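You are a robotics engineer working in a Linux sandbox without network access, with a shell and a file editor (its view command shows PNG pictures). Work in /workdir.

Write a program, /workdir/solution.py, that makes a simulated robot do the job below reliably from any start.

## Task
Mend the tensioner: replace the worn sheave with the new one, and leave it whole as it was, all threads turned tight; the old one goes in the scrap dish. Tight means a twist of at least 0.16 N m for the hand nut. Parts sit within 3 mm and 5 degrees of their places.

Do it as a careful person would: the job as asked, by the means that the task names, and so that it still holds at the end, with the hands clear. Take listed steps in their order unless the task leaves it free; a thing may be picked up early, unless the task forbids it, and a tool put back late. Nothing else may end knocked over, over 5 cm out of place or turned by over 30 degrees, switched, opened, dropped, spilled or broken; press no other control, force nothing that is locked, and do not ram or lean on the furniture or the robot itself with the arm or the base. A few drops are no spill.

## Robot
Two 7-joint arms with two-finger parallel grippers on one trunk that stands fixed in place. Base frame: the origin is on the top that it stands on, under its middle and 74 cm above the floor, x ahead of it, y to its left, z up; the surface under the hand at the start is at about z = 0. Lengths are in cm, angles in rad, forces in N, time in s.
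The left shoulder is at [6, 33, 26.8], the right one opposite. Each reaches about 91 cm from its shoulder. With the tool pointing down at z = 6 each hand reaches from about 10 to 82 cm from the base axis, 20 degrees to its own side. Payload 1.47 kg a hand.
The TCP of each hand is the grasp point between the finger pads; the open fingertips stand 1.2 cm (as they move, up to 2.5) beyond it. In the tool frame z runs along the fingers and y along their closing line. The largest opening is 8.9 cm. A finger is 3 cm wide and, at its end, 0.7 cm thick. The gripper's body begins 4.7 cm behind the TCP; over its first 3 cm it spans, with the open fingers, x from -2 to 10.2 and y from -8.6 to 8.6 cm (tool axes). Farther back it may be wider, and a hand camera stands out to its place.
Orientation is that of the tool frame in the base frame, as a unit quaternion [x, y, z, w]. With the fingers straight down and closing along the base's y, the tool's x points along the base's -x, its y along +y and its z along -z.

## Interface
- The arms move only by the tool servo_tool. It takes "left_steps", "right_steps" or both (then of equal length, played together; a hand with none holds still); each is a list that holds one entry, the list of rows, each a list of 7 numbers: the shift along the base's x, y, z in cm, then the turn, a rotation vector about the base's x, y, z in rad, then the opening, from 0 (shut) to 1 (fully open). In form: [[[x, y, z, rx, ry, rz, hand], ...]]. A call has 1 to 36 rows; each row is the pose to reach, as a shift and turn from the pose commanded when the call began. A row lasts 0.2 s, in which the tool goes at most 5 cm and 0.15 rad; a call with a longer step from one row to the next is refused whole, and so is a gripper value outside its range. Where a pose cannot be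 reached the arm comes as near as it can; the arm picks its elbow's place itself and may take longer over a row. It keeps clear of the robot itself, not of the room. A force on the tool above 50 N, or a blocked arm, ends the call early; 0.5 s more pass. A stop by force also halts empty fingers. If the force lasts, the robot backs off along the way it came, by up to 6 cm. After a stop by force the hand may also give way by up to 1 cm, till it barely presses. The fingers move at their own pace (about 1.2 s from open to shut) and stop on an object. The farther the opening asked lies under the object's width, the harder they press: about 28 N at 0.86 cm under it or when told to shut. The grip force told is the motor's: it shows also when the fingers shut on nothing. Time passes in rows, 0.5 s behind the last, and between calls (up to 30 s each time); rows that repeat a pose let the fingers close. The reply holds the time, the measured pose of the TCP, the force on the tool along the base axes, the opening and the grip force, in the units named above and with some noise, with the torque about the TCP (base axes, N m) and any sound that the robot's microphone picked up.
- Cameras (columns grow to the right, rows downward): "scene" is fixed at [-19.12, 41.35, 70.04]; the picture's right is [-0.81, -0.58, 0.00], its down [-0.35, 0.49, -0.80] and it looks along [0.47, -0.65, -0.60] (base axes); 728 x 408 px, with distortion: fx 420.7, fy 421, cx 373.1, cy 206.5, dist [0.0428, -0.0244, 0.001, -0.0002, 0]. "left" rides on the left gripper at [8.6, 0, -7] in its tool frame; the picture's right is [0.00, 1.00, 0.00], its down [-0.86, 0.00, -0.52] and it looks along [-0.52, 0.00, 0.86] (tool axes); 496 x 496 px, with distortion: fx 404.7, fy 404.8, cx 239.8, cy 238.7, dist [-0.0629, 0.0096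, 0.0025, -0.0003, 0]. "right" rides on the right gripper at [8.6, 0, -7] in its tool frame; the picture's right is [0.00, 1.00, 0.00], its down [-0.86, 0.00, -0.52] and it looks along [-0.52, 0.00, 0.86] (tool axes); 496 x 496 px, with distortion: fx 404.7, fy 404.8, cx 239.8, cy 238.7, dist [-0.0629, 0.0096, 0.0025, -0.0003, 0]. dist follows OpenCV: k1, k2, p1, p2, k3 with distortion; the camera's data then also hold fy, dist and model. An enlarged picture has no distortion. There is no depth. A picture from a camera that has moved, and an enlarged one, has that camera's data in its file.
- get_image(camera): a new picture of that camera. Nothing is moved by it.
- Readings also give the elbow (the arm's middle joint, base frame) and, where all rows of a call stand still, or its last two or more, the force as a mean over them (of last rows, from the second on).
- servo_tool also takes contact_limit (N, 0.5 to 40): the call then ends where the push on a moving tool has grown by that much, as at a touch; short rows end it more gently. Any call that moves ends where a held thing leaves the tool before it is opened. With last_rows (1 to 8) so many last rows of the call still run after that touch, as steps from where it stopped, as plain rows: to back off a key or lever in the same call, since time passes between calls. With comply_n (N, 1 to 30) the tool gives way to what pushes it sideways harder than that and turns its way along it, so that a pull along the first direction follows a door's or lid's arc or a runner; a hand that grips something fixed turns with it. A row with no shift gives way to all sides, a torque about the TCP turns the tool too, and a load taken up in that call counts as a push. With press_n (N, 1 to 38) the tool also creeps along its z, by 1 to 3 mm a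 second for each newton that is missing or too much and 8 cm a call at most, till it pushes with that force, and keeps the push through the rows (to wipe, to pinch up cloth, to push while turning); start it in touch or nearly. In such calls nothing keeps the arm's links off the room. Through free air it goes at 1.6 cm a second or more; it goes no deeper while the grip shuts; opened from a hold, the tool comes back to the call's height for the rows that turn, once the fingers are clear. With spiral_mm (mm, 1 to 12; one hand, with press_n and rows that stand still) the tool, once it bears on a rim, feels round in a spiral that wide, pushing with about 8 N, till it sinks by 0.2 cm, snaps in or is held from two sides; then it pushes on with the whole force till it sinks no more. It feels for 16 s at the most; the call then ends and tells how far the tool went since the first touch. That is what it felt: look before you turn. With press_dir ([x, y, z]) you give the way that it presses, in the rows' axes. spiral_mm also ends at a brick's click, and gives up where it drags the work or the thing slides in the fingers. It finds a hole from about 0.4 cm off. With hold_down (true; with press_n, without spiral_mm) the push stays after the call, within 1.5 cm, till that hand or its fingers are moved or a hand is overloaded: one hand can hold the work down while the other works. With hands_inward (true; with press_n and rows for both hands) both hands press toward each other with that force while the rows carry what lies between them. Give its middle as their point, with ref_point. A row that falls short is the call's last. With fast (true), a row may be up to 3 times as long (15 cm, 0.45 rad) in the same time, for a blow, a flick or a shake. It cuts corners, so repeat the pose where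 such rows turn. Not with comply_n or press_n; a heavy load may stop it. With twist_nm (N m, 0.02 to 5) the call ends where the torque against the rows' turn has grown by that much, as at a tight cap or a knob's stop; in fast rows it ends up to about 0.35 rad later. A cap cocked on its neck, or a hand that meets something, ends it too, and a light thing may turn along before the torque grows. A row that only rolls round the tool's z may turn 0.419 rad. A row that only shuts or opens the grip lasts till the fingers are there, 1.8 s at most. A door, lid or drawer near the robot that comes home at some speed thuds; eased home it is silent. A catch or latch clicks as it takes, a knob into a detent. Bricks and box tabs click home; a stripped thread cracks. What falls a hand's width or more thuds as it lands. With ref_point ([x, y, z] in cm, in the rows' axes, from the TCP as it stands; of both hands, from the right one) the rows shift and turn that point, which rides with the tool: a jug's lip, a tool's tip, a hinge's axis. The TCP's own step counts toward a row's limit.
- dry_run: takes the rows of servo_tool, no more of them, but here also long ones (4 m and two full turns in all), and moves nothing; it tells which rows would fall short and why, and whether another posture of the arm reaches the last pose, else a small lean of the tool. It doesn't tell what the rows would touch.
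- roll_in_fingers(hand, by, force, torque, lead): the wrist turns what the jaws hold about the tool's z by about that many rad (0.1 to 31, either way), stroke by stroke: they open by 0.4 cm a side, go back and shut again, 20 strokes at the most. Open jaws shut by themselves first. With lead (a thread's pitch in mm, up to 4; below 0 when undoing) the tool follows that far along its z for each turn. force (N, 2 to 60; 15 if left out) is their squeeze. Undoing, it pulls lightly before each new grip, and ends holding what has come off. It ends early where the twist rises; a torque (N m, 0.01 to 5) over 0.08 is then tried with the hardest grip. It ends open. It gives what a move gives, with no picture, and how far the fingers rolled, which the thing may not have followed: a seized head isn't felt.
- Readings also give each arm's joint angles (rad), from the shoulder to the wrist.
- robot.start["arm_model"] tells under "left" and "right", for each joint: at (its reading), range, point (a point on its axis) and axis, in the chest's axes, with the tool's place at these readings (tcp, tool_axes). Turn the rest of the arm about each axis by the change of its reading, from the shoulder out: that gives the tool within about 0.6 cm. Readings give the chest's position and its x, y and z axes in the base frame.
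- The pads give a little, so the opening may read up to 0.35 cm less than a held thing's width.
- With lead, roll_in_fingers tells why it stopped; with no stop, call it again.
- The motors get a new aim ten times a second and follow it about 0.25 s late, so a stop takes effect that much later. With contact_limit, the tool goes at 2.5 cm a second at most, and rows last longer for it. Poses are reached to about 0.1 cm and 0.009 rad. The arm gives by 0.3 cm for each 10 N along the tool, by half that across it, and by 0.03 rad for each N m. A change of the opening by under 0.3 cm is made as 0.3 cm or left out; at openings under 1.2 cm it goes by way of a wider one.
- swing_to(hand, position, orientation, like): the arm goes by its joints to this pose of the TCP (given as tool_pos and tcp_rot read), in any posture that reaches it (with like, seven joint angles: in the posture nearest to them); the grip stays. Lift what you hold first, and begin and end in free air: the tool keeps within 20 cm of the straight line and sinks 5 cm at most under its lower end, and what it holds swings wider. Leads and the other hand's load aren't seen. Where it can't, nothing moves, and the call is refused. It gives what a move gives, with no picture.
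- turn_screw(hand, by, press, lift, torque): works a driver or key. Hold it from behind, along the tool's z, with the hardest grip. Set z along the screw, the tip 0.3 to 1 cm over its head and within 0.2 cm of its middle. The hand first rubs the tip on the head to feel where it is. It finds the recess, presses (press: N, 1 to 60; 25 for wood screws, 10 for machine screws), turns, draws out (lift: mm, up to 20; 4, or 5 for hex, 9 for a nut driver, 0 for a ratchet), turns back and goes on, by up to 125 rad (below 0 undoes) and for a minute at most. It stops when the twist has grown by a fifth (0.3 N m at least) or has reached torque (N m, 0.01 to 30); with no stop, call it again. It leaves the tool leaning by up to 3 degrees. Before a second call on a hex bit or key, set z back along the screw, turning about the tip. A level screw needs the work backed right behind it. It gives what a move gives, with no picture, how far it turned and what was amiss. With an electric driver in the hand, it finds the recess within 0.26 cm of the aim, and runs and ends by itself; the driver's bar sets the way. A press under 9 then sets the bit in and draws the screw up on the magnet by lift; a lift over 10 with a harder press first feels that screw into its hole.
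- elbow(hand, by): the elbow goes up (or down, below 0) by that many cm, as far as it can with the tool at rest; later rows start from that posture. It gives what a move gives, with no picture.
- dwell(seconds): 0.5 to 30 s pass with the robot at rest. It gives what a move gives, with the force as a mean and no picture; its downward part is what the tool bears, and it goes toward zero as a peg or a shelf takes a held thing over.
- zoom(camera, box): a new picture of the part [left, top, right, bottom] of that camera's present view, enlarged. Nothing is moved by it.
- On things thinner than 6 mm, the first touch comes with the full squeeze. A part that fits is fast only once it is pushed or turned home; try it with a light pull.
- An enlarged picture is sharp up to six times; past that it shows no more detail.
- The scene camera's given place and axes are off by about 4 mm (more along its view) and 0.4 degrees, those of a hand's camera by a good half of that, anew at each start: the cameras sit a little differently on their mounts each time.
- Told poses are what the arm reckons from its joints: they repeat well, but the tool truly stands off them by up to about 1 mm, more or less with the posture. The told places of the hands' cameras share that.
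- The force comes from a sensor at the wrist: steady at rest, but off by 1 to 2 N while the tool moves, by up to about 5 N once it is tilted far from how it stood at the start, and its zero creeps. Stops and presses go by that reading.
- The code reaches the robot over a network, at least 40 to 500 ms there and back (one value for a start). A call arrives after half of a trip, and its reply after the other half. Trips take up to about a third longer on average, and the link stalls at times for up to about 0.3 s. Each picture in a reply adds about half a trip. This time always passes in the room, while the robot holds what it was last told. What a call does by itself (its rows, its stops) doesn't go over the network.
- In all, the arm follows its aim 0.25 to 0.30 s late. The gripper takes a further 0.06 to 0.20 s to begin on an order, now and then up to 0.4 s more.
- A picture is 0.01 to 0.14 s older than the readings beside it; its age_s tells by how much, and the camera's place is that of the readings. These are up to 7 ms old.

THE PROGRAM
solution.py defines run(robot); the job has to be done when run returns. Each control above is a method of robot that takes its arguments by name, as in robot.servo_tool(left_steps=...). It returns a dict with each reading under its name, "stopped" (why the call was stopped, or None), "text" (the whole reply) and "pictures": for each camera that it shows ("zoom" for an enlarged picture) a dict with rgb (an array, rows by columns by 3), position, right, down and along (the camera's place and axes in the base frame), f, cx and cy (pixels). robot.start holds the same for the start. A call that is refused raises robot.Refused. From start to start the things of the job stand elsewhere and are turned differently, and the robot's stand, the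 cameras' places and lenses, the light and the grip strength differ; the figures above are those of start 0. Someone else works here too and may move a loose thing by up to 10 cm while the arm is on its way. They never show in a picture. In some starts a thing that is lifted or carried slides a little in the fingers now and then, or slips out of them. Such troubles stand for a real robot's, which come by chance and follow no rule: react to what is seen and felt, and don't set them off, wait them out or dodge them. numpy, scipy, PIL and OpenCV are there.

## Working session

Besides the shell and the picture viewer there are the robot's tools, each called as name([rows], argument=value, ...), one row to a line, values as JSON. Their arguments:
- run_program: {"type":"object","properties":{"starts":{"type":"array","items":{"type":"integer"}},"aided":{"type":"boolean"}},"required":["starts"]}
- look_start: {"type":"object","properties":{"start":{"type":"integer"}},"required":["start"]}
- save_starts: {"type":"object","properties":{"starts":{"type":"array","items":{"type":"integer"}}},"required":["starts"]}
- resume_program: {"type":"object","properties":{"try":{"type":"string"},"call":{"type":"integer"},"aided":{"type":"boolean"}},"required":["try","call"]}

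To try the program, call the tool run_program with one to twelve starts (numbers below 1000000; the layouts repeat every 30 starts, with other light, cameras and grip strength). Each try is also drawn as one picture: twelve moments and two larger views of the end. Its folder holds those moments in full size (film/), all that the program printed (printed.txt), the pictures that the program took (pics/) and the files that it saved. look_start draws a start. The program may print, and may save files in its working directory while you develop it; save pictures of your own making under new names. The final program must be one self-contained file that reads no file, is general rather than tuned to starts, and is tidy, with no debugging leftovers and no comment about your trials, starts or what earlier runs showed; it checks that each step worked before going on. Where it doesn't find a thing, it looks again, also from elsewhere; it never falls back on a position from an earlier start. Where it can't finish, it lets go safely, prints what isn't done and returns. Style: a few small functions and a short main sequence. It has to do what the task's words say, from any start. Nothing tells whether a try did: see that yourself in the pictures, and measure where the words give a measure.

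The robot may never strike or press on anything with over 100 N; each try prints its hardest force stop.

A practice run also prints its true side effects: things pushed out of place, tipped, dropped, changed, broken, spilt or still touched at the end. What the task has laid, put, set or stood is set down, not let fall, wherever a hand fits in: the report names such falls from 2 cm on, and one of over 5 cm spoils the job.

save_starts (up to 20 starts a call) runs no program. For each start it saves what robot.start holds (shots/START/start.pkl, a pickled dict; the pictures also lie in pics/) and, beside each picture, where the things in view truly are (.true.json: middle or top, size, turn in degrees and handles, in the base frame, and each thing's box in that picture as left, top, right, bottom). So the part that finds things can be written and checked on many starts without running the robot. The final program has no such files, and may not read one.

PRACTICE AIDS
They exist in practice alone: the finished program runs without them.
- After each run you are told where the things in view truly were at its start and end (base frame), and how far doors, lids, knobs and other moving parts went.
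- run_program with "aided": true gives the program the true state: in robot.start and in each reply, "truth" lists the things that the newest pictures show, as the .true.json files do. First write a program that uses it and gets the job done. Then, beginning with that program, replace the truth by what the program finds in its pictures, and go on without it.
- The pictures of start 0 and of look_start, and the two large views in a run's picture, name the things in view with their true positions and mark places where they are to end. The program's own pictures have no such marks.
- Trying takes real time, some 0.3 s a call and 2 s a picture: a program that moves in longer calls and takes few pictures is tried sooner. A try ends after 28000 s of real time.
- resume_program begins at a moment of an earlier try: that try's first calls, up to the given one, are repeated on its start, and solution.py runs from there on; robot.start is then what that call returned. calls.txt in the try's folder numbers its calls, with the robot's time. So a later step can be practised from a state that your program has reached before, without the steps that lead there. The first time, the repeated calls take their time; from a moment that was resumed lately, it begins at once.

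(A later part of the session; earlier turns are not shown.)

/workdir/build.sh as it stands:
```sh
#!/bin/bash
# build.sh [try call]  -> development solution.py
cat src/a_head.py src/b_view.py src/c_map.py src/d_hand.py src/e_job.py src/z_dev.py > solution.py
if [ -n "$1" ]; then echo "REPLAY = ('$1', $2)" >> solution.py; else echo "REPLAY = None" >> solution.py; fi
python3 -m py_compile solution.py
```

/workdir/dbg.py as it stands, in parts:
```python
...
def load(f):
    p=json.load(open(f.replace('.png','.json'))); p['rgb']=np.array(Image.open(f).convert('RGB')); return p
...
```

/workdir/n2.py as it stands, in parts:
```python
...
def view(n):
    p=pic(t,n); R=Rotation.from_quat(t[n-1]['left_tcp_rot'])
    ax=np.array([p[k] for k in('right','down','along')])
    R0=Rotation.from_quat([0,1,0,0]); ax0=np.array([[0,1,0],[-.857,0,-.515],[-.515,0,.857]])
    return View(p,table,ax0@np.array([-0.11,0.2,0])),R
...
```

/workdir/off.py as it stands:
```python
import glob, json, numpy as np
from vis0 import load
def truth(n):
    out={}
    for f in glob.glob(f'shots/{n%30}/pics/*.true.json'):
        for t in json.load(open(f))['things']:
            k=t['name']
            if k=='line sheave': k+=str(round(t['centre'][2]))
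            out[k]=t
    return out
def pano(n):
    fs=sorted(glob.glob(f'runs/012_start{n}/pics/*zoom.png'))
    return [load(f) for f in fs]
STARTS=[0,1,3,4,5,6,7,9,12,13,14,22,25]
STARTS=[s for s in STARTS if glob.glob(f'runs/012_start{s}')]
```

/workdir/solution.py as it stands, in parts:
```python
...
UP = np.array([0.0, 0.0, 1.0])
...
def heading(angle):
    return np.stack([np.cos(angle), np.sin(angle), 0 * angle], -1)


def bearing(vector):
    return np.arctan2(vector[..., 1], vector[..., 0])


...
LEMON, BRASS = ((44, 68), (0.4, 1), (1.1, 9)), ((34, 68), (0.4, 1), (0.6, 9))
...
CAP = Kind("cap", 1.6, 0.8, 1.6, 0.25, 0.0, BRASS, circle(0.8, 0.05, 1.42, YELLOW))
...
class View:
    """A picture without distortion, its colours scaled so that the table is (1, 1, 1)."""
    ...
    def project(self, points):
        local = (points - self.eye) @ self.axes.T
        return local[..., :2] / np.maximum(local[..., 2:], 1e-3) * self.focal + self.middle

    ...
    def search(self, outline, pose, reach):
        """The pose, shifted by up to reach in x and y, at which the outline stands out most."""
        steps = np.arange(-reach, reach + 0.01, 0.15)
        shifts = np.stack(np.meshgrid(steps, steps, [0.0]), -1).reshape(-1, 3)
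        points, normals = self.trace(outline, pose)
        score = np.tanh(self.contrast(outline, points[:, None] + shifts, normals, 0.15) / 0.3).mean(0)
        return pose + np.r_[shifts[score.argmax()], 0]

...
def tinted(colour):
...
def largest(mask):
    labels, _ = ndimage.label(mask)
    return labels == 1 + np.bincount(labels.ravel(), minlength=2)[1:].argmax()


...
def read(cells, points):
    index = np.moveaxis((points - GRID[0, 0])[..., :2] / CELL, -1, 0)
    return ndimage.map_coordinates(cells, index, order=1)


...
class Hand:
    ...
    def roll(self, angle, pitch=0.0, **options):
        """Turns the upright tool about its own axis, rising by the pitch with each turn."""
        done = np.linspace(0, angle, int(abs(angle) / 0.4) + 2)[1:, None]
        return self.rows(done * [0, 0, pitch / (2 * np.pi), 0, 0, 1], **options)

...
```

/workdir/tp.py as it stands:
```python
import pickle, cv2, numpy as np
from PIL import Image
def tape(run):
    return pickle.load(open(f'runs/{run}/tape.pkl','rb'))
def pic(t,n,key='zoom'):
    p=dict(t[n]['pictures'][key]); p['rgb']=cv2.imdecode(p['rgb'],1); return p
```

View /workdir/tmp/w.png

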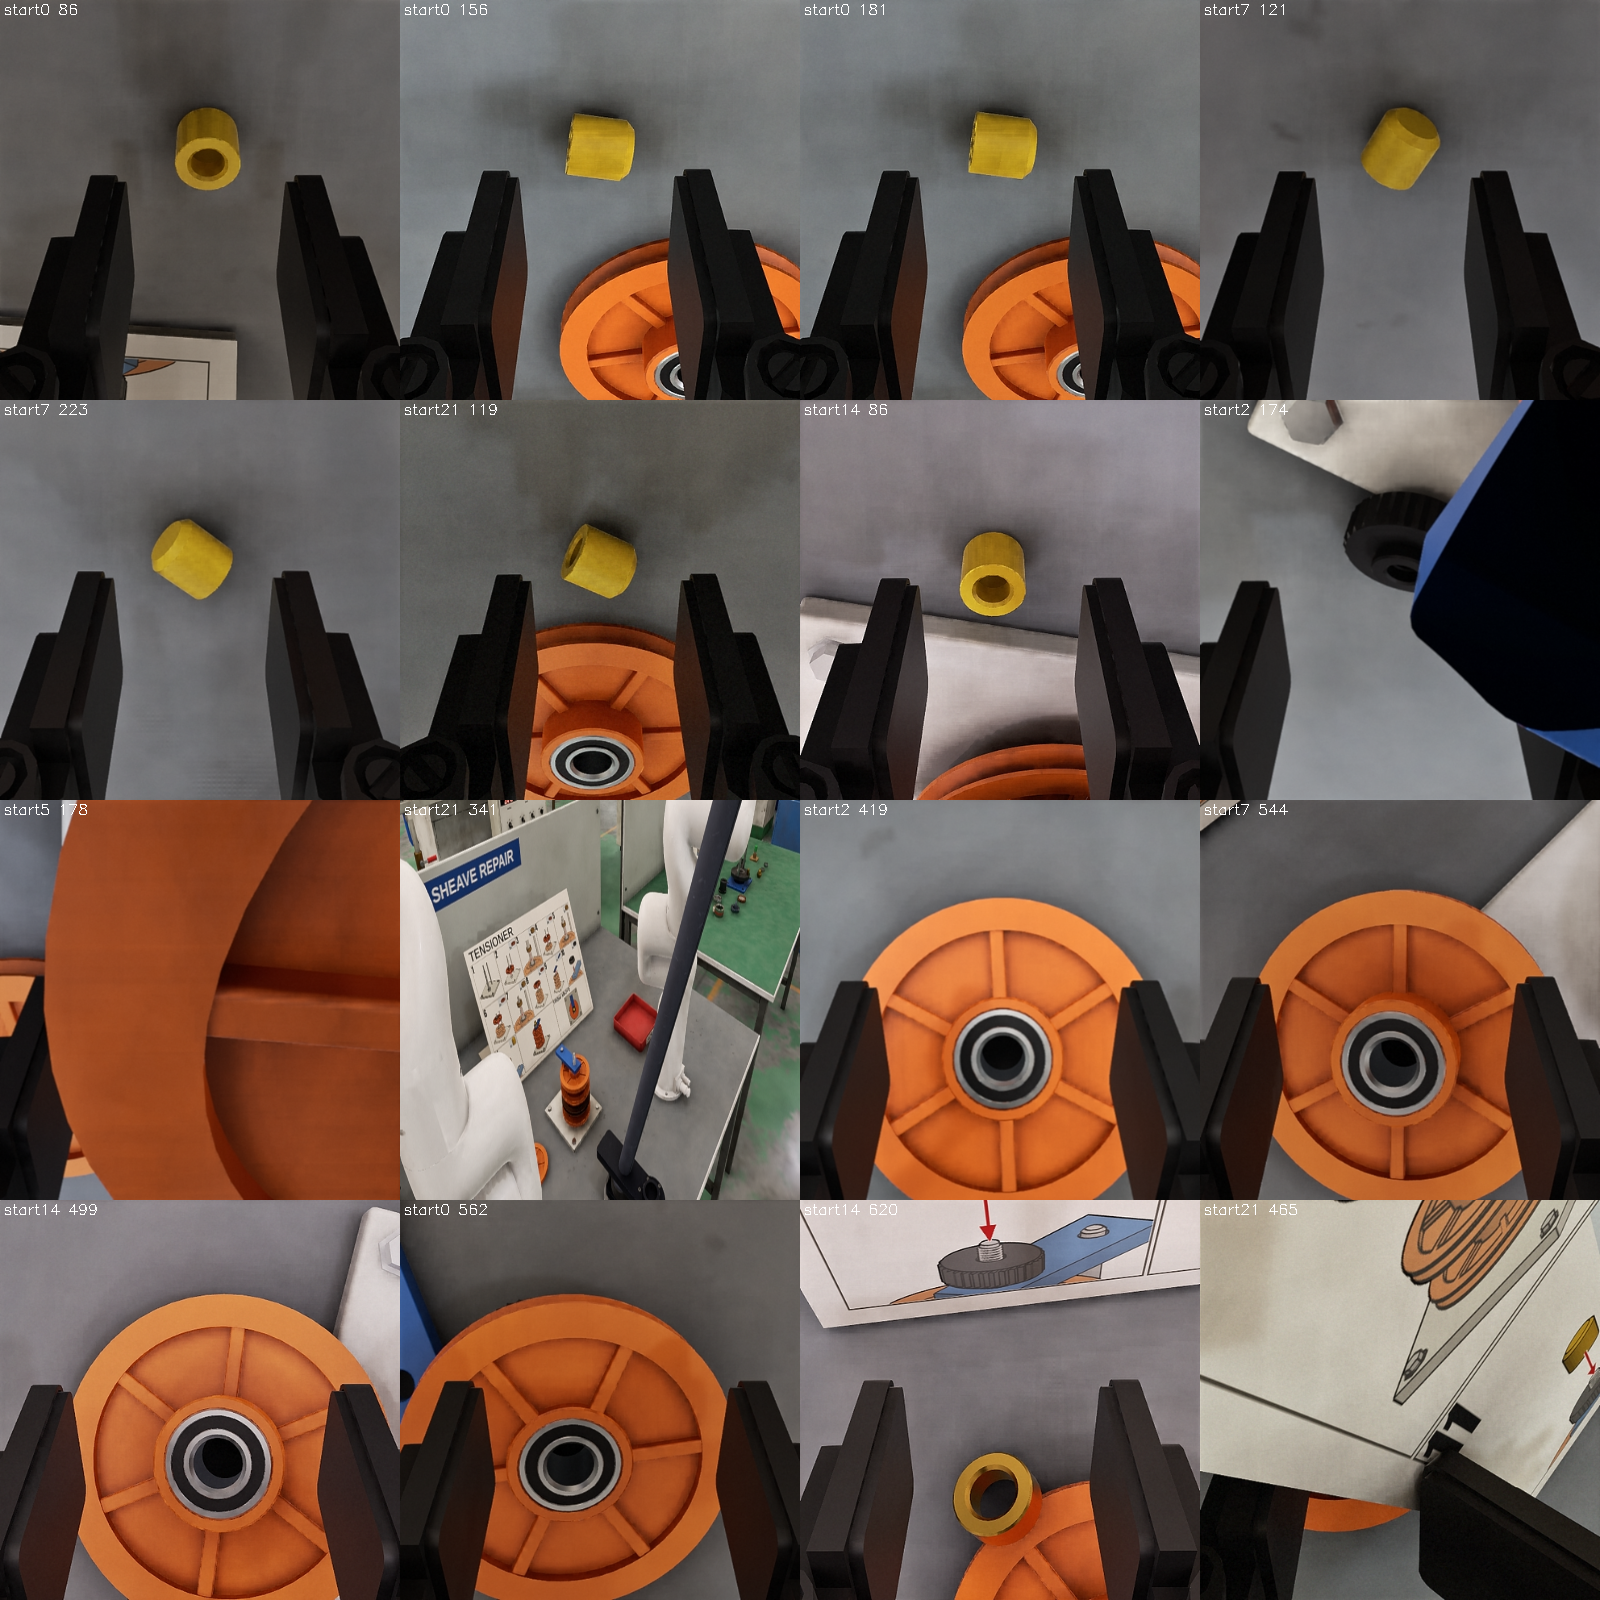

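```bash
cd /workdir && ./build.sh && time python3 t7.py 2>&1 | grep -v "^\[" | cut -c1-200
```

```text
0 left 0.41 3.3/37/0.4 5.1/37/0.4 5.6/46/0.4 3.0/42/-0.4 2.9/41/0.4 3.0/42/0.4 3.1/38/0.8 3.3/36/1.2 spare [-1.4   2.93  1.    2.95] dish [-0.4  -1.84  1.6   4.19] relay [0.   3.13] err 0.0 0.0
1 left 0.45 3.0/36/0.5 2.9/36/0.5 5.6/36/0.5 4.8/45/0.5 2.8/42/-0.3 3.2/38/0.9 3.2/42/0.5 3.1/51/0.5 spare [ 2.2   3.75  0.2  -2.5 ] dish [-0.4  -1.71 -1.6   4.02] relay [0.   3.07] err 0.0 0.5
2 right -1.54 5.3/37/-1.5 3.0/42/-1.5 3.7/46/-1.5 4.4/37/-1.5 3.2/45/-1.5 3.6/50/-1.5 3.4/36/-1.5 spare [ 1.2   2.98 -1.    3.9 ] dish [ -1.6    6.86   0.   -10.45] relay [  0.   -16.93] err 0.0 0.0
3 right 1.03 3.3/39/1.0 3.8/37/1.0 4.3/37/1.0 3.5/45/1.0 3.4/50/1.0 3.2/60/1.0 3.0/35/1.0 spare [ 0.8   0.57 -0.8  -1.99] dish [  1.     7.17   0.   -10.35] relay [0.2  0.82] err 0.1 0.7
5 left -0.44 3.4/43/-0.4 3.2/51/-0.4 3.3/40/-0.4 3.1/48/-0.4 2.9/44/0.4 3.2/51/-0.4 2.9/36/-1.2 spare [-0.4   3.47 -0.4   2.83] dish [-1.2   4.05  1.    3.46] relay [-0.4   3.36] err 0.0 0.0
6 right -2.04 3.0/42/-2.0 2.9/39/-1.6 6.0/38/-2.0 3.2/45/-1.6 3.3/37/-2.0 3.4/38/-2.0 3.2/44/-1.6 spare [-0.6   3.06  1.6   2.94] dish [-2.    3.76 -0.6  -2.5 ] relay [ 0.  -9.3] err 0.5 0.5
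7 right -1.49 5.1/37/-1.5 3.8/53/-1.5 4.3/59/-1.5 4.2/42/-1.5 3.7/59/-1.5 3.3/36/-1.5 3.8/36/-1.5 spare [-1.    3.47 -1.    3.12] dish [ 1.4   4.16  0.   -5.62] relay [  0.   -16.67] err 0.0 0.0
8 right -1.48 3.6/44/-1.5 3.1/48/-1.5 3.0/55/-1.5 3.3/41/-1.9 3.3/56/-1.5 2.8/51/-0.7 3.0/61/-1.5 spare [ 2.2   3.59 -1.2   3.72] dish [ 1.8   3.85  0.   -6.  ] relay [0.   3.35] err 0.0 0.0
9 left -0.46 3.4/55/-0.5 3.4/43/-0.5 3.2/46/-0.5 3.2/42/-0.5 3.6/48/-0.5 3.2/62/-0.5 3.0/51/-0.5 spare [-0.4   2.28 -0.8   3.04] dish [-1.2   3.97  1.    3.37] relay [-1.2   3.22] err 0.0 0.5
10 right -1.51 3.5/37/-1.5 3.6/37/-1.5 3.2/47/-1.5 3.5/41/-1.5 3.6/49/-1.5 3.2/36/-1.5 3.2/49/-1.5 spare [ 0.6   3.19 -1.6   3.55] dish [-2.2   4.93  0.   -5.62] relay [  0.  -21.4] err 0.5 0.0
11 left 0.16 6.1/37/0.2 4.8/43/0.2 3.6/37/0.2 3.7/48/0.2 3.0/51/-0.2 2.6/36/1.0 2.7/42/-0.2 2.4/35/1.0 spare [-1.4   2.25  1.4   2.65] dish [-0.4  -3.12  2.2   3.34] relay [-0.4   2.34] err 0.0 0.5
12 right -1.73 5.4/37/-1.7 3.9/37/-1.7 5.7/37/-1.7 3.5/45/-1.3 3.2/55/-1.7 4.0/37/-1.7 3.0/47/-0.9 spare [-1.    3.17  0.6   3.25] dish [-1.2   2.95  0.   -9.38] relay [-1.    2.68] err 0.0 0.0
13 left 0.5 3.0/37/0.5 3.0/34/0.5 4.6/39/0.5 4.1/43/0.5 3.7/49/0.5 4.0/45/0.5 1.9/40/-0.3 2.8/44/0.9 spare [1.2  3.16 0.   3.28] dish [-0.4  -1.58  1.6   3.05] relay [-0.2  2.7] err 0.0
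14 left 0.1 3.2/56/0.1 5.9/37/0.1 5.9/46/0.1 3.0/43/0.1 3.2/37/0.9 3.0/43/0.1 3.0/42/0.1 3.0/55/0.1 spare [ 1.6   3.09  1.4  -0.45] dish [-1.2  -0.91  2.2   3.72] relay [-1.2   3.14] err 0.5
15 left -0.42 3.3/55/-0.4 3.0/44/-0.4 3.4/46/-0.4 3.1/42/-0.4 3.7/50/-0.4 3.4/59/-0.0 2.9/55/-0.4 spare [-0.4   5.54  0.4   0.18] dish [-1.2   4.05  1.    3.46] relay [-0.8  2.9] err 0.0
16 left 0.43 3.1/34/0.4 4.7/37/0.4 5.5/45/0.4 3.1/38/0.8 3.3/53/0.4 3.2/44/0.4 3.2/49/0.4 4.2/56/0.4 spare [1.6  3.42 1.   0.13] dish [-0.4  -0.01  1.6   3.15] relay [0.   3.16] err 0.0 0.5
17 left 0.46 3.6/37/0.5 2.8/36/0.5 4.4/37/0.5 3.4/42/0.5 2.8/42/-0.3 4.1/48/0.5 1.5/39/0.1 2.9/31/1.3 spare [ 1.4   3.94  0.2  -0.8 ] dish [-0.4  -2.19  1.6   4.15] relay [0.2  3.06] err 0.0 0.7
18 right -1.66 3.5/37/-1.7 3.1/52/-1.7 3.6/59/-1.7 3.1/44/-1.3 3.2/36/-1.7 3.5/45/-2.1 3.2/36/-1.7 spare [-1.8   0.54 -1.    2.81] dish [ 1.6   4.29  0.   -6.  ] relay [  0.   -16.66] err 0.5
19 left -0.43 3.3/55/-0.4 3.5/43/-0.4 3.4/46/-0.4 3.1/42/-0.4 3.6/48/-0.4 3.3/59/-0.0 3.1/52/-0.4 spare [-0.4   4.1  -0.8   2.12] dish [-1.2   3.97  1.    3.37] relay [-1.4   3.77] err 0.0 0.5
20 left 0.09 3.1/55/-0.3 6.2/37/0.1 5.9/45/0.1 3.2/45/0.1 3.2/37/0.9 3.2/44/0.1 3.5/56/0.1 3.5/55/0.1 spare [-1.2   1.89 -0.4   1.61] dish [-1.2  -1.03  2.2   3.43] relay [-0.8   3.47] err 0.0 0.7
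21 left 0.13 3.1/55/-0.3 6.0/36/0.1 4.9/43/0.1 3.6/44/0.1 3.0/37/0.9 3.2/51/0.1 2.9/37/0.9 1.7/46/-0.7 spare [-1.6   3.97 -0.2   2.17] dish [-0.8  -1.61  2.2   3.34] relay [1.8  1.73] err 0.0 0.5
22 left -0.41 3.3/55/-0.4 3.9/49/-0.4 3.1/39/-0.4 3.5/57/-0.0 3.4/43/-0.0 2.9/45/-0.4 2.7/46/0.4 spare [-0.4   4.96 -0.4   0.86] dish [-1.2   4.05  1.    2.37] relay [-0.4   2.34] err 0.0 0.0
23 left 0.07 5.2/37/0.1 4.2/43/0.1 3.4/37/0.1 3.0/43/0.1 3.3/48/0.1 3.5/53/0.1 3.1/54/0.1 2.0/35/0.9 spare [ 1.2   3.64 -0.6   4.2 ] dish [-0.6  -2.5   2.    3.63] relay [-0.6   3.13] err 0.0 0.0
24 left 0.04 3.1/32/0.0 5.4/37/0.0 4.5/43/0.0 3.3/45/0.0 3.5/54/0.0 3.0/38/-0.8 3.0/52/0.0 -0.5/31/-0.8 spare [ 1.2   3.12 -0.8   2.71] dish [-0.6  -2.5   2.    3.63] relay [1.4  2.96] err 0.0 0.0
25 left -0.42 3.5/43/-0.4 3.4/48/-0.4 3.4/47/-0.4 3.5/42/-0.4 3.0/66/-0.4 3.3/51/-0.4 3.2/42/0.4 spare [-0.4   3.74 -0.2   3.88] dish [-1.2   4.05  1.    2.8 ] relay [ 0.6 -2.5] err 0.0 0.0
26 left 0.45 3.7/37/0.4 3.6/37/0.4 2.9/36/0.4 3.3/42/0.4 3.3/50/0.4 3.2/43/0.4 3.2/56/0.4 2.8/44/0.4 spare [-2.2   3.32  0.4   0.35] dish [-0.4  -1.84  1.6   4.19] relay [-0.4   2.74] err 0.0 0.0
27 left 0.43 3.0/36/0.4 2.8/37/0.4 5.3/36/0.4 2.9/42/-0.4 3.6/45/0.4 4.9/51/0.4 2.3/41/0.4 3.6/33/1.2 spare [-1.4   2.4   0.2   4.15] dish [-0.4  -1.84  1.6   4.19] relay [-0.2   3.12] err 0.0 0.0
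28 right -2.04 5.6/36/-2.0 3.2/37/-2.0 4.0/45/-2.0 3.8/38/-2.0 2.9/46/-1.6 2.7/45/-1.2 3.0/37/-2.0 spare [ 0.2   3.02 -1.2  -0.87] dish [-2.    3.63 -0.6  -2.5 ] relay [  0.   -13.27] err 0.0 0.0
29 right -1.66 4.7/37/-1.7 3.5/37/-1.7 2.9/44/-1.7 4.3/36/-1.7 3.6/37/-1.7 3.5/49/-1.7 3.4/37/-1.7 spare [ 1.    3.39 -1.    3.42] dish [-2.2   3.29  0.   -9.77] relay [  0.   -18.25] err 0.0 0.7
real	1m20.588s
user	1m20.168s
sys	0m1.121s
```

View /workdir/tmp/m.png

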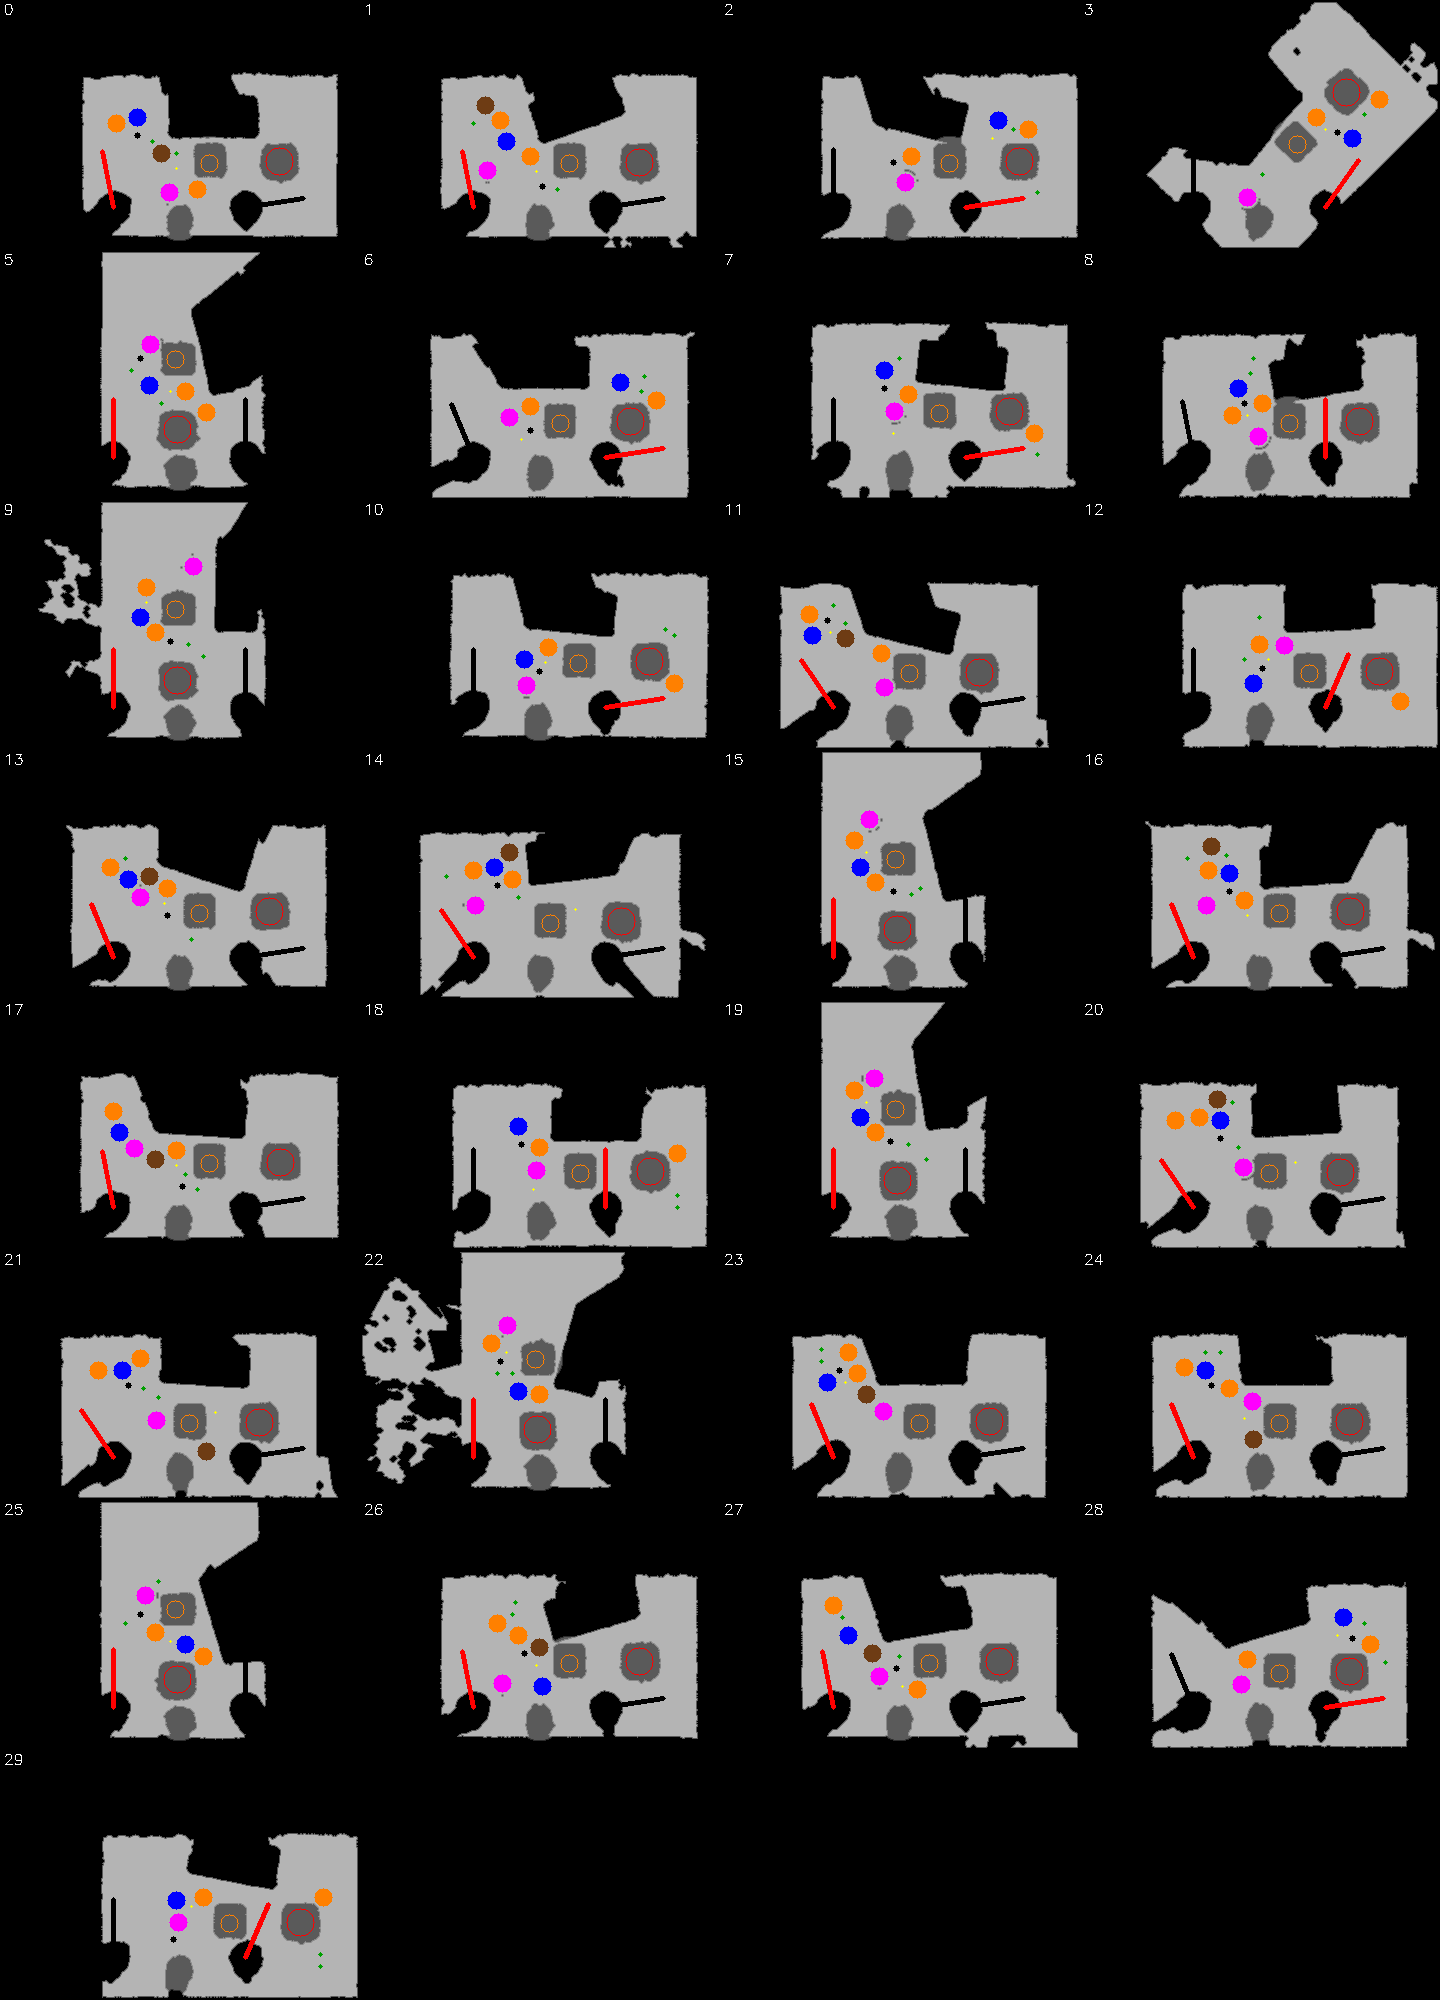

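```bash
cd /workdir && echo NUT; grep -h "measure nut" runs/027_start21/log.txt runs/027_start14/log.txt runs/027_start7/log.txt runs/026*/log.txt | cut -c1-120; echo CAP; grep -h "measure cap" runs/027_start0/log.txt runs/027_start7/log.txt runs/027_start21/log.txt runs/027_start14/log.txt | cut -c1-120 | awk '$0!~/14\.[0-9]+ +0\./'; echo SHEAVE; grep -h "measure sheave" runs/027_start{0,2,7,14}/log.txt | cut -c1-120 | head -24; python3 - <<'EOF'
import pickle
t=pickle.load(open('/workdir/runs/027_start0/tape.pkl','rb'))
for j in t[0]['arm_model']['left']['joints'] if 'joints' in t[0]['arm_model']['left'] else t[0]['arm_model']['left'].items(): print(j)
EOF
```

```text
NUT
[225 480s 1261r] measure nut [22.77 -4.72 12.56  0.  ] 0.85 off [-0.15  0.27 -0.44]
[300 656s 1667r] measure nut [46.   18.99 -0.49  0.  ] 0.9 off [-0.   -0.51 -0.49]
[332 722s 1828r] measure nut [42.99 33.45 -0.84  0.  ] 0.92 off [-0.51 -0.05 -0.84]
[209 409s 1196r] measure nut [23.28 -5.34 13.48  0.  ] 0.9 off [ 0.17 -0.32  0.48]
[284 576s 1573r] measure nut [35.96 51.09  0.    0.  ] 0.9 off [-0.04 -0.41  0.  ]
[319 644s 1739r] measure nut [48.35 48.84  0.44  0.  ] 0.94 off [ 0.35 -0.16  0.44]
[354 716s 1929r] measure nut [ 40.98 -12.61   0.46   0.  ] 0.88 off [-0.02  0.39  0.46]
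[360 732s 1964r] measure nut [ 40.96 -12.64   0.44   0.  ] 0.88 off [ 0.3  -0.01  0.44]
[366 748s 1998r] measure nut [ 40.96 -12.58   0.42   0.  ] 0.9 off [0.3  0.08 0.42]
[372 764s 2035r] measure nut [ 40.94 -12.6    0.43   0.  ] 0.88 off [0.26 0.01 0.43]
[229 401s 1111r] measure nut [ 27.98 -20.02  12.92   0.  ] 0.85 off [-0.08  0.07 -0.08]
[302 558s 1453r] measure nut [ 28.71 -45.7    0.1    0.  ] 0.75 off [-0.29 -0.2   0.1 ]
[337 617s 1580r] measure nut [24.02 -9.15 -0.05  0.  ] 0.96 off [ 0.02 -0.15 -0.05]
[372 685s 1750r] measure nut [ 38.93 -55.23   0.02   0.  ] 0.94 off [-0.07  0.27  0.02]
[378 698s 1779r] measure nut [ 38.93 -55.25   0.01   0.  ] 0.92 off [ 0.   -0.04  0.01]
[384 710s 1809r] measure nut [ 38.93 -55.27   0.01   0.  ] 0.92 off [-0.   -0.02  0.01]
[390 723s 1841r] measure nut [ 38.96 -55.23  -0.     0.  ] 0.94 off [ 0.03  0.03 -0.  ]
[63 107s 325r] measure nut [ 27.75 -14.86  12.61   0.  ] 0.85 off [-0.21  0.21 -0.39]
[318 777s 2367r] measure nut [42.13 20.99 -0.08  0.  ] 0.92 off [ 0.07  0.02 -0.08]
[324 792s 2425r] measure nut [ 27.91 -14.92  16.49   0.  ] 0.9 off [-0.05  0.15 -0.09]
[362 903s 2991r] measure nut [ 27.86 -15.06  13.01   0.  ] 0.77 off [-0.1   0.    0.01]
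[63 107s 337r] measure nut [ 37.4  -19.26  12.85   0.  ] 0.88 off [-0.02 -0.11 -0.15]
[296 658s 2053r] measure nut [ 43.49 -39.09  -0.07   0.  ] 0.94 off [-0.08 -0.07 -0.07]
[302 668s 2086r] measure nut [ 37.38 -19.36  16.62   0.  ] 0.92 off [-0.07 -0.1  -0.  ]
[340 780s 2662r] measure nut [ 37.41 -19.09  12.84   0.  ] 0.9 off [-0.01  0.06 -0.16]
[63 114s 349r] measure nut [54.66  2.53 12.05  0.  ] 0.83 off [-0.3   0.54 -0.95]
[317 721s 2217r] measure nut [54.07 19.29 -0.19  0.  ] 0.9 off [ 0.05 -0.14 -0.19]
[323 732s 2261r] measure nut [54.78  2.05 16.57  0.  ] 1.0 off [-0.15  0.04  0.01]
[361 854s 2889r] measure nut [55.03  1.94 12.8   0.  ] 0.9 off [ 0.08 -0.04 -0.2 ]
[63 112s 325r] measure nut [22.95 -9.85 12.85  0.  ] 0.83 off [-0.04  0.11 -0.15]
[330 783s 2309r] measure nut [43.57 37.53 -0.04  0.  ] 0.9 off [-0.02  0.06 -0.04]
[336 798s 2360r] measure nut [23.01 -9.82 16.55  0.  ] 0.94 off [-0.04  0.09 -0.03]
[374 905s 2893r] measure nut [22.97 -9.96 12.99  0.  ] 0.79 off [-0.02  0.   -0.01]
[63 116s 345r] measure nut [ 23.13 -25.08  13.14   0.  ] 0.81 off [ 0.01 -0.07  0.14]
[390 907s 2660r] measure nut [25.5  -1.26 -0.06  0.  ] 0.92 off [-0.02  0.16 -0.06]
[396 918s 2703r] measure nut [ 23.22 -24.77  16.64   0.  ] 0.96 off [ 0.06  0.18 -0.02]
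[434 1039s 3250r] measure nut [ 22.96 -24.94  12.91   0.  ] 0.83 off [-0.16  0.08 -0.09]
[63 128s 385r] measure nut [ 22.92 -19.75  12.87   0.  ] 0.83 off [-0.07  0.17 -0.13]
[284 768s 2350r] measure nut [37.52  9.14 -0.    0.  ] 0.94 off [-0.01  0.1  -0.  ]
[290 782s 2402r] measure nut [ 23.03 -19.85  16.62   0.  ] 0.88 off [0.   0.07 0.02]
[328 908s 2978r] measure nut [ 22.89 -19.93  12.89   0.  ] 0.85 off [-0.09 -0.01 -0.11]
CAP
[86 147s 454r] measure cap [33.79  1.97  0.23  0.  ] 1.0 off [-0.21 -0.03  0.23]
[123 219s 672r] measure cap [24.02 -3.32 -0.13  0.  ] 1.0 off [-0.48  0.18 -0.13]
[156 278s 826r] measure cap [11.07 11.64 -3.26  0.  ] 0.56 off [ 0.07 -2.36 -3.26]
[181 327s 940r] measure cap [11.09 14.09 -0.01  0.  ] 0.44 off [ 0.09  0.09 -0.01]
[206 376s 1059r] measure cap [10.58 11.79 -3.38  0.  ] 0.5 off [-0.42 -2.21 -3.38]
[231 425s 1160r] measure cap [10.54 11.65 -3.52  0.  ] 0.5 off [-0.46 -2.35 -3.52]
[256 475s 1250r] measure cap [11.1  11.76 -3.14  0.  ] 0.67 off [ 0.1  -2.24 -3.14]
[281 524s 1338r] measure cap [10.49 11.56 -3.64  0.  ] 0.5 off [-0.51 -2.44 -3.64]
[86 144s 441r] measure cap [20.68  2.02  0.01  0.  ] 1.0 off [0.18 0.02 0.01]
[121 204s 625r] measure cap [37.77 11.2   0.28  0.  ] 0.48 off [-0.23 -0.3   0.28]
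[146 257s 760r] measure cap [37.79 11.16  0.31  0.  ] 0.58 off [-0.21 -0.34  0.31]
[153 274s 800r] measure cap [37.73 11.17  0.26  0.  ] 0.65 off [ 0.02 -0.18  0.26]
[188 334s 944r] measure cap [48.77  6.61 -0.01  0.  ] 1.0 off [-0.23  0.11 -0.01]
[223 395s 1096r] measure cap [16.87  4.53 -1.26  0.  ] 0.44 off [-1.13  0.03 -1.26]
[86 173s 519r] measure cap [ 30.55 -24.19  -0.22   0.  ] 0.73 off [ 0.05  0.31 -0.22]
[119 242s 738r] measure cap [31.57 13.88 -0.23  0.  ] 0.44 off [-0.43 -0.12 -0.23]
[144 299s 871r] measure cap [31.54 13.88 -0.25  0.  ] 0.46 off [ 0.04 -0.12 -0.25]
[169 356s 1008r] measure cap [31.56 13.81 -0.35  0.  ] 0.48 off [-0.44 -0.19 -0.35]
[194 414s 1137r] measure cap [30.78 13.8  -0.95  0.  ] 0.44 off [-1.22 -0.2  -0.95]
[219 471s 1242r] measure cap [31.54 13.83 -0.38  0.  ] 0.46 off [-0.46 -0.17 -0.38]
[42 75s 207r] measure cap [22.85 -5.   15.05  0.  ] 1.0 off [-0.15  0.5   0.55]
[44 80s 222r] measure cap [23.2  -5.29 15.06  0.  ] 1.0 off [0.2  0.21 0.56]
[46 85s 237r] measure cap [23.34 -4.85 15.11  0.  ] 0.9 off [0.34 0.65 0.61]
[49 91s 256r] measure cap [23.29 -5.34 15.    0.  ] 1.0 off [ 0.18 -0.31  0.5 ]
[127 246s 793r] measure cap [40.19  4.12  0.7   0.  ] 1.0 off [0.19 0.12 0.7 ]
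[160 311s 949r] measure cap [45.93 11.25  0.51  0.  ] 1.0 off [-0.07  0.75  0.51]
[195 378s 1117r] measure cap [46.73 18.57  0.5   0.  ] 1.0 off [0.23 0.07 0.5 ]
SHEAVE
[526 1027s 2504r] measure sheave [ 28.03 -15.03  10.19   0.  ] 0.83 off [-0.04  0.03 -0.11]
[562 1094s 2709r] measure sheave [39.84  7.94 -0.13  0.  ] 0.41 off [ 0.34  0.94 -0.13]
[587 1144s 2853r] measure sheave [39.87  7.89  0.    0.  ] 0.45 off [0.37 0.39 0.  ]
[612 1194s 2968r] measure sheave [39.89  7.9   0.01  0.  ] 0.47 off [0.39 0.4  0.01]
[637 1244s 3108r] measure sheave [39.87  7.9  -0.01  0.  ] 0.43 off [ 0.37  0.4  -0.01]
[662 1294s 3250r] measure sheave [39.86  7.92 -0.04  0.  ] 0.44 off [ 0.36  0.42 -0.04]
[687 1345s 3394r] measure sheave [39.87  7.9  -0.03  0.  ] 0.44 off [ 0.37  0.4  -0.03]
[383 787s 2166r] measure sheave [ 28.   -24.94  10.24   0.  ] 0.83 off [-0.01  0.   -0.06]
[419 856s 2344r] measure sheave [ 28.53 -42.24   0.15   0.  ] 0.73 off [ 0.03 -0.24  0.15]
[425 871s 2377r] measure sheave [ 28.5  -42.26   0.09   0.  ] 0.69 off [-0.02 -0.    0.09]
[431 885s 2409r] measure sheave [ 28.52 -42.27   0.12   0.  ] 0.7 off [0.01 0.   0.12]
[437 900s 2439r] measure sheave [ 28.51 -42.26   0.06   0.  ] 0.69 off [-0.01  0.03  0.06]
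[443 914s 2474r] measure sheave [ 28.5  -42.26   0.13   0.  ] 0.7 off [-0.01  0.01  0.13]
[449 929s 2507r] measure sheave [ 28.5  -42.24   0.16   0.  ] 0.7 off [0.   0.04 0.16]
[508 940s 2368r] measure sheave [ 28.   -20.04  10.32   0.  ] 0.84 off [-0.06  0.05  0.02]
[544 1006s 2527r] measure sheave [ 35.3  -11.19   0.63   0.  ] 0.63 off [-0.2   0.31  0.63]
[550 1020s 2558r] measure sheave [ 35.45 -11.08   0.58   0.  ] 0.65 off [0.22 0.03 0.58]
[556 1034s 2589r] measure sheave [ 35.6  -10.91   0.58   0.  ] 0.65 off [0.21 0.1  0.58]
[562 1049s 2627r] measure sheave [ 35.62 -10.88   0.6    0.  ] 0.65 off [ 0.07 -0.04  0.6 ]
[568 1063s 2675r] measure sheave [ 35.65 -10.86   0.61   0.  ] 0.65 off [ 0.08 -0.05  0.61]
[574 1077s 2724r] measure sheave [ 35.66 -10.85   0.59   0.  ] 0.66 off [ 0.06 -0.06  0.59]
[463 942s 2483r] measure sheave [23.08 -4.98 10.92  0.  ] 0.84 off [-0.04  0.04  0.62]
[499 1013s 2683r] measure sheave [34.05 -3.35  0.62  0.  ] 0.72 off [-0.45  0.15  0.62]
[505 1029s 2749r] measure sheave [34.04 -3.36  0.55  0.  ] 0.72 off [ 0.03 -0.1   0.55]
('at', [0.75817, -0.07714, 0.15795, 1.49941, 0.01222, 1.7174, -2.2239])
('range', [[-3.05433, 3.05433], [-2.02458, 2.05949], [-3.05433, 3.05433], [-0.05236, 3.15905], [-3.05433, 3.05433], [-1.65806, 3.10669], [-3.05433, 3.05433]])
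('point', [[6.0, 33.0, 0.0], [6.0, 33.0, 0.0], [4.36, 34.55, 29.22], [7.55, 30.4, 29.62], [27.37, 4.34, 42.32], [27.37, 4.34, 42.32], [31.99, -1.7, 32.63]])
('axis', [[0.0, 0.0, -1.0], [0.6876, 0.7261, 0.0], [0.056, -0.053, -0.997], [0.7929, 0.6092, 0.0121], [-0.6012, 0.7855, -0.1471], [0.7941, 0.6078, 0.0], [-0.0006, 0.0008, 1.0]])
('slides', [False, False, False, False, False, False, False])
('tcp', [32.0, -1.71, 17.65])
('tool_axes', [[-1.0, -0.0002, -0.0006], [-0.0002, 1.0, -0.0008], [0.0006, -0.0008, -1.0]])
```

```bash
cd /workdir && cat > c1.py <<'EOF'
from tp import *
import re,glob,time,pickle,os
exec(open('solution.py').read())
# collect close views of the cap on the table with its truth
if not os.path.exists('tmp/caps.pkl'):
    out=[]
    for d in sorted(glob.glob('runs/02[67]*')):
        t=tape(d[5:]); truth=(0,0)
        zs=[i for i,r in enumerate(t) if r.get('_name')=='zoom'][:16]
        tab={}
        for side,ii in (('left',zs[:8]),('right',zs[8:])): tab[side]=np.median([pic(t,i)['rgb'][:200:4,::4] for i in ii],(0,1,2))
        for l in open(d+'/log.txt'):
            m=re.search(r'TRUTH thread cap (\[.*\]) tilt (\d+) yaw (\S+)',l)
            if m: truth=(int(m[2]),float(m[3]))
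            m=re.match(r'\[(\d+) .* measure cap \[(.*?)\] \S+ off \[(.*?)\]',l)
            if m:
                pose=np.array(m[2].split(),float); off=np.array(m[3].split(),float); place=pose[:3]-off
                if place[2]<1: out.append((d,int(m[1]),pic(t,int(m[1])),tab[t[int(m[1])]['_args']['camera']],place,truth))
    pickle.dump(out,open('tmp/caps.pkl','wb'))
out=pickle.load(open('tmp/caps.pkl','rb'))
def lie_of_cap(view, place):
    def paint(points):
        hull = cv2.convexHull((16 * view.project(points)).astype(np.int32))
        return cv2.fillConvexPoly(np.zeros(view.shown.shape, np.float32), hull, 1, shift=4)
    patch = largest(tinted(BRASS)(view) & (paint(place + 3 * heading(np.arange(24.0))) > 0))
    if patch.sum() < 500: return None
    light = view.rgb[..., 1] * ndimage.binary_fill_holes(patch)
    seen = np.minimum(light / np.percentile(light[patch], 25), 1)
    sight = np.r_[(np.argwhere(patch).mean(0)[::-1] - view.middle) / view.focal, 1] @ view.axes
    middle = view.eye + sight * (place[2] + CAP.height / 2 - view.eye[2]) / sight[2]
    ways = np.vstack([UP, -UP, heading(np.linspace(0, 2 * np.pi, 24, endpoint=False))])
    misses=[]; ims=[]
    for way in ways:
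        rim = Rotation.align_vectors(way, UP)[0].apply(heading(np.linspace(0, 2 * np.pi, 32)))
        body = paint(middle + np.vstack([0.8 * rim - 0.8 * way, 0.8 * rim + 0.62 * way, 0.62 * rim + 0.8 * way]))
        hole = paint(middle + 0.45 * rim - 0.8 * way) * ((middle - 0.8*way - view.eye) @ way > 0)
        shift = np.argwhere(patch).mean(0) - np.argwhere(body).mean(0)
        model = np.roll(body - 0.4 * hole, np.round(shift).astype(int), (0, 1))
        misses.append(((model - seen) ** 2).sum() / patch.sum()); ims.append(model)
    return middle, ways, np.array(misses), seen, ims[np.argmin(misses)], patch
ims=[]
for d,n,p,tab,place,truth in out:
    v=View(p,tab,np.zeros(3)); t0=time.time()
    r=lie_of_cap(v,place)
    if r is None: print(d,n,'none'); continue
    mid,ways,m,seen,model,patch=r; k=m.argmin()
    opp=m[2+(k-2+12)%24] if k>1 else 0
    print(d[5:],n,truth,mid,'->',['UP','DOWN'][k] if k<2 else int(np.degrees(bearing(ways[k]))),'up %.3f down %.3f lying %.3f opp %.3f'%(m[0],m[1],m[2:].min(),opp),patch.sum(),round(time.time()-t0,2))
    c=np.argwhere(patch).mean(0).astype(int); s=np.s_[max(c[0]-70,0):c[0]+70,c[1]-70:c[1]+70]
    ims.append(np.vstack([cv2.resize(x,(140,140)) for x in (p['rgb'][s],np.dstack([seen[s]*255]*3).astype(np.uint8),np.dstack([model[s]*255]*3).astype(np.uint8))]))
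while len(ims)%10: ims.append(ims[0]*0)
Image.fromarray(np.vstack([np.hstack(ims[i:i+10]) for i in range(0,len(ims),10)])).save('tmp/w.png')
EOF
python3 c1.py
```

```text
026_start30 366 (0, 0) [25.63  1.58  0.8 ] -> UP up 0.049 down 0.107 lying 0.118 opp 0.000 6480 0.07
026_start33 344 (0, 0) [ 44.89 -33.03   0.8 ] -> UP up 0.022 down 0.074 lying 0.084 opp 0.000 6492 0.08
026_start35 365 (0, 0) [39.15  4.13  0.8 ] -> UP up 0.153 down 0.215 lying 0.209 opp 0.000 6015 0.07
026_start36 378 (0, 0) [28.71  6.12  0.8 ] -> UP up 0.014 down 0.052 lying 0.076 opp 0.000 6759 0.07
026_start42 438 (0, 0) [30.08 -4.52  0.8 ] -> UP up 0.025 down 0.048 lying 0.073 opp 0.000 6761 0.07
026_start48 332 (0, 0) [15.33  3.19  0.8 ] -> UP up 0.019 down 0.048 lying 0.068 opp 0.000 6866 0.07
027_start0 86 (180, -9.0) [33.91  2.12  0.8 ] -> DOWN up 0.068 down 0.030 lying 0.101 opp 0.000 6627 0.07
027_start0 123 (0, -175.0) [24.02 -3.23  0.8 ] -> UP up 0.016 down 0.067 lying 0.084 opp 0.000 6645 0.06
027_start0 156 (90, -104.0) [11.04 14.02  0.8 ] -> -15 up 0.238 down 0.283 lying 0.037 opp 0.061 5983 0.06
027_start0 181 (90, -104.0) [11.08 14.02  0.8 ] -> -15 up 0.236 down 0.282 lying 0.029 opp 0.061 5952 0.07
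027_start0 206 (90, -104.0) [11.07 14.04  0.8 ] -> -15 up 0.237 down 0.280 lying 0.036 opp 0.062 5968 0.07
027_start0 231 (90, -104.0) [11.06 14.06  0.8 ] -> -15 up 0.238 down 0.282 lying 0.036 opp 0.064 5977 0.06
027_start0 256 (90, -104.0) [11.07 14.03  0.8 ] -> -15 up 0.237 down 0.283 lying 0.036 opp 0.067 5932 0.07
027_start0 281 (90, -104.0) [11.07 14.04  0.8 ] -> -15 up 0.236 down 0.280 lying 0.031 opp 0.058 6000 0.07
027_start14 86 (180, 98.0) [ 26.65 -13.73   0.8 ] -> DOWN up 0.159 down 0.093 lying 0.145 opp 0.000 6284 0.07
027_start14 88 (180, 98.0) [ 26.61 -13.78   0.8 ] -> DOWN up 0.179 down 0.112 lying 0.174 opp 0.000 6314 0.07
027_start14 94 (180, 98.0) [ 26.62 -13.75   0.8 ] -> DOWN up 0.173 down 0.100 lying 0.156 opp 0.000 6489 0.07
027_start14 127 (180, 121.0) [39.71  4.48  0.8 ] -> DOWN up 0.161 down 0.111 lying 0.143 opp 0.000 5805 0.07
027_start14 160 (0, 174.0) [46.02 10.81  0.8 ] -> 90 up 0.071 down 0.083 lying 0.061 opp 0.088 7398 0.07
027_start14 195 (0, 144.0) [46.2  18.73  0.8 ] -> UP up 0.131 down 0.166 lying 0.141 opp 0.000 6490 0.07
027_start21 86 (90, -158.0) [ 30.48 -24.36   0.8 ] -> 119 up 0.144 down 0.189 lying 0.124 opp 0.155 6053 0.07
027_start21 119 (90, 171.0) [31.62 13.83  0.8 ] -> -90 up 0.275 down 0.319 lying 0.081 opp 0.093 6017 0.07
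027_start21 144 (90, 171.0) [31.62 13.82  0.8 ] -> -90 up 0.283 down 0.327 lying 0.096 opp 0.098 6120 0.07
027_start21 169 (90, 171.0) [31.63 13.81  0.8 ] -> -90 up 0.276 down 0.318 lying 0.081 opp 0.089 6093 0.07
027_start21 194 (90, 171.0) [31.64 13.85  0.8 ] -> -90 up 0.274 down 0.319 lying 0.082 opp 0.089 6127 0.07
027_start21 219 (90, 171.0) [31.63 13.83  0.8 ] -> -90 up 0.276 down 0.320 lying 0.086 opp 0.094 6078 0.07
027_start7 86 (0, -52.0) [20.72  2.17  0.8 ] -> UP up 0.019 down 0.060 lying 0.074 opp 0.000 6732 0.07
027_start7 121 (90, -10.0) [37.96 11.38  0.8 ] -> -105 up 0.177 down 0.209 lying 0.038 opp 0.058 6878 0.07
027_start7 146 (90, -10.0) [37.98 11.37  0.8 ] -> -105 up 0.190 down 0.219 lying 0.042 opp 0.067 6867 0.07
027_start7 153 (90, -10.0) [37.93 11.36  0.8 ] -> -105 up 0.173 down 0.204 lying 0.048 opp 0.064 6915 0.06
027_start7 188 (0, 19.0) [48.73  6.76  0.8 ] -> 59 up 0.263 down 0.314 lying 0.202 opp 0.233 5464 0.07
027_start7 223 (90, -49.0) [17.85  4.7   0.8 ] -> 45 up 0.251 down 0.285 lying 0.043 opp 0.069 6779 0.07
```

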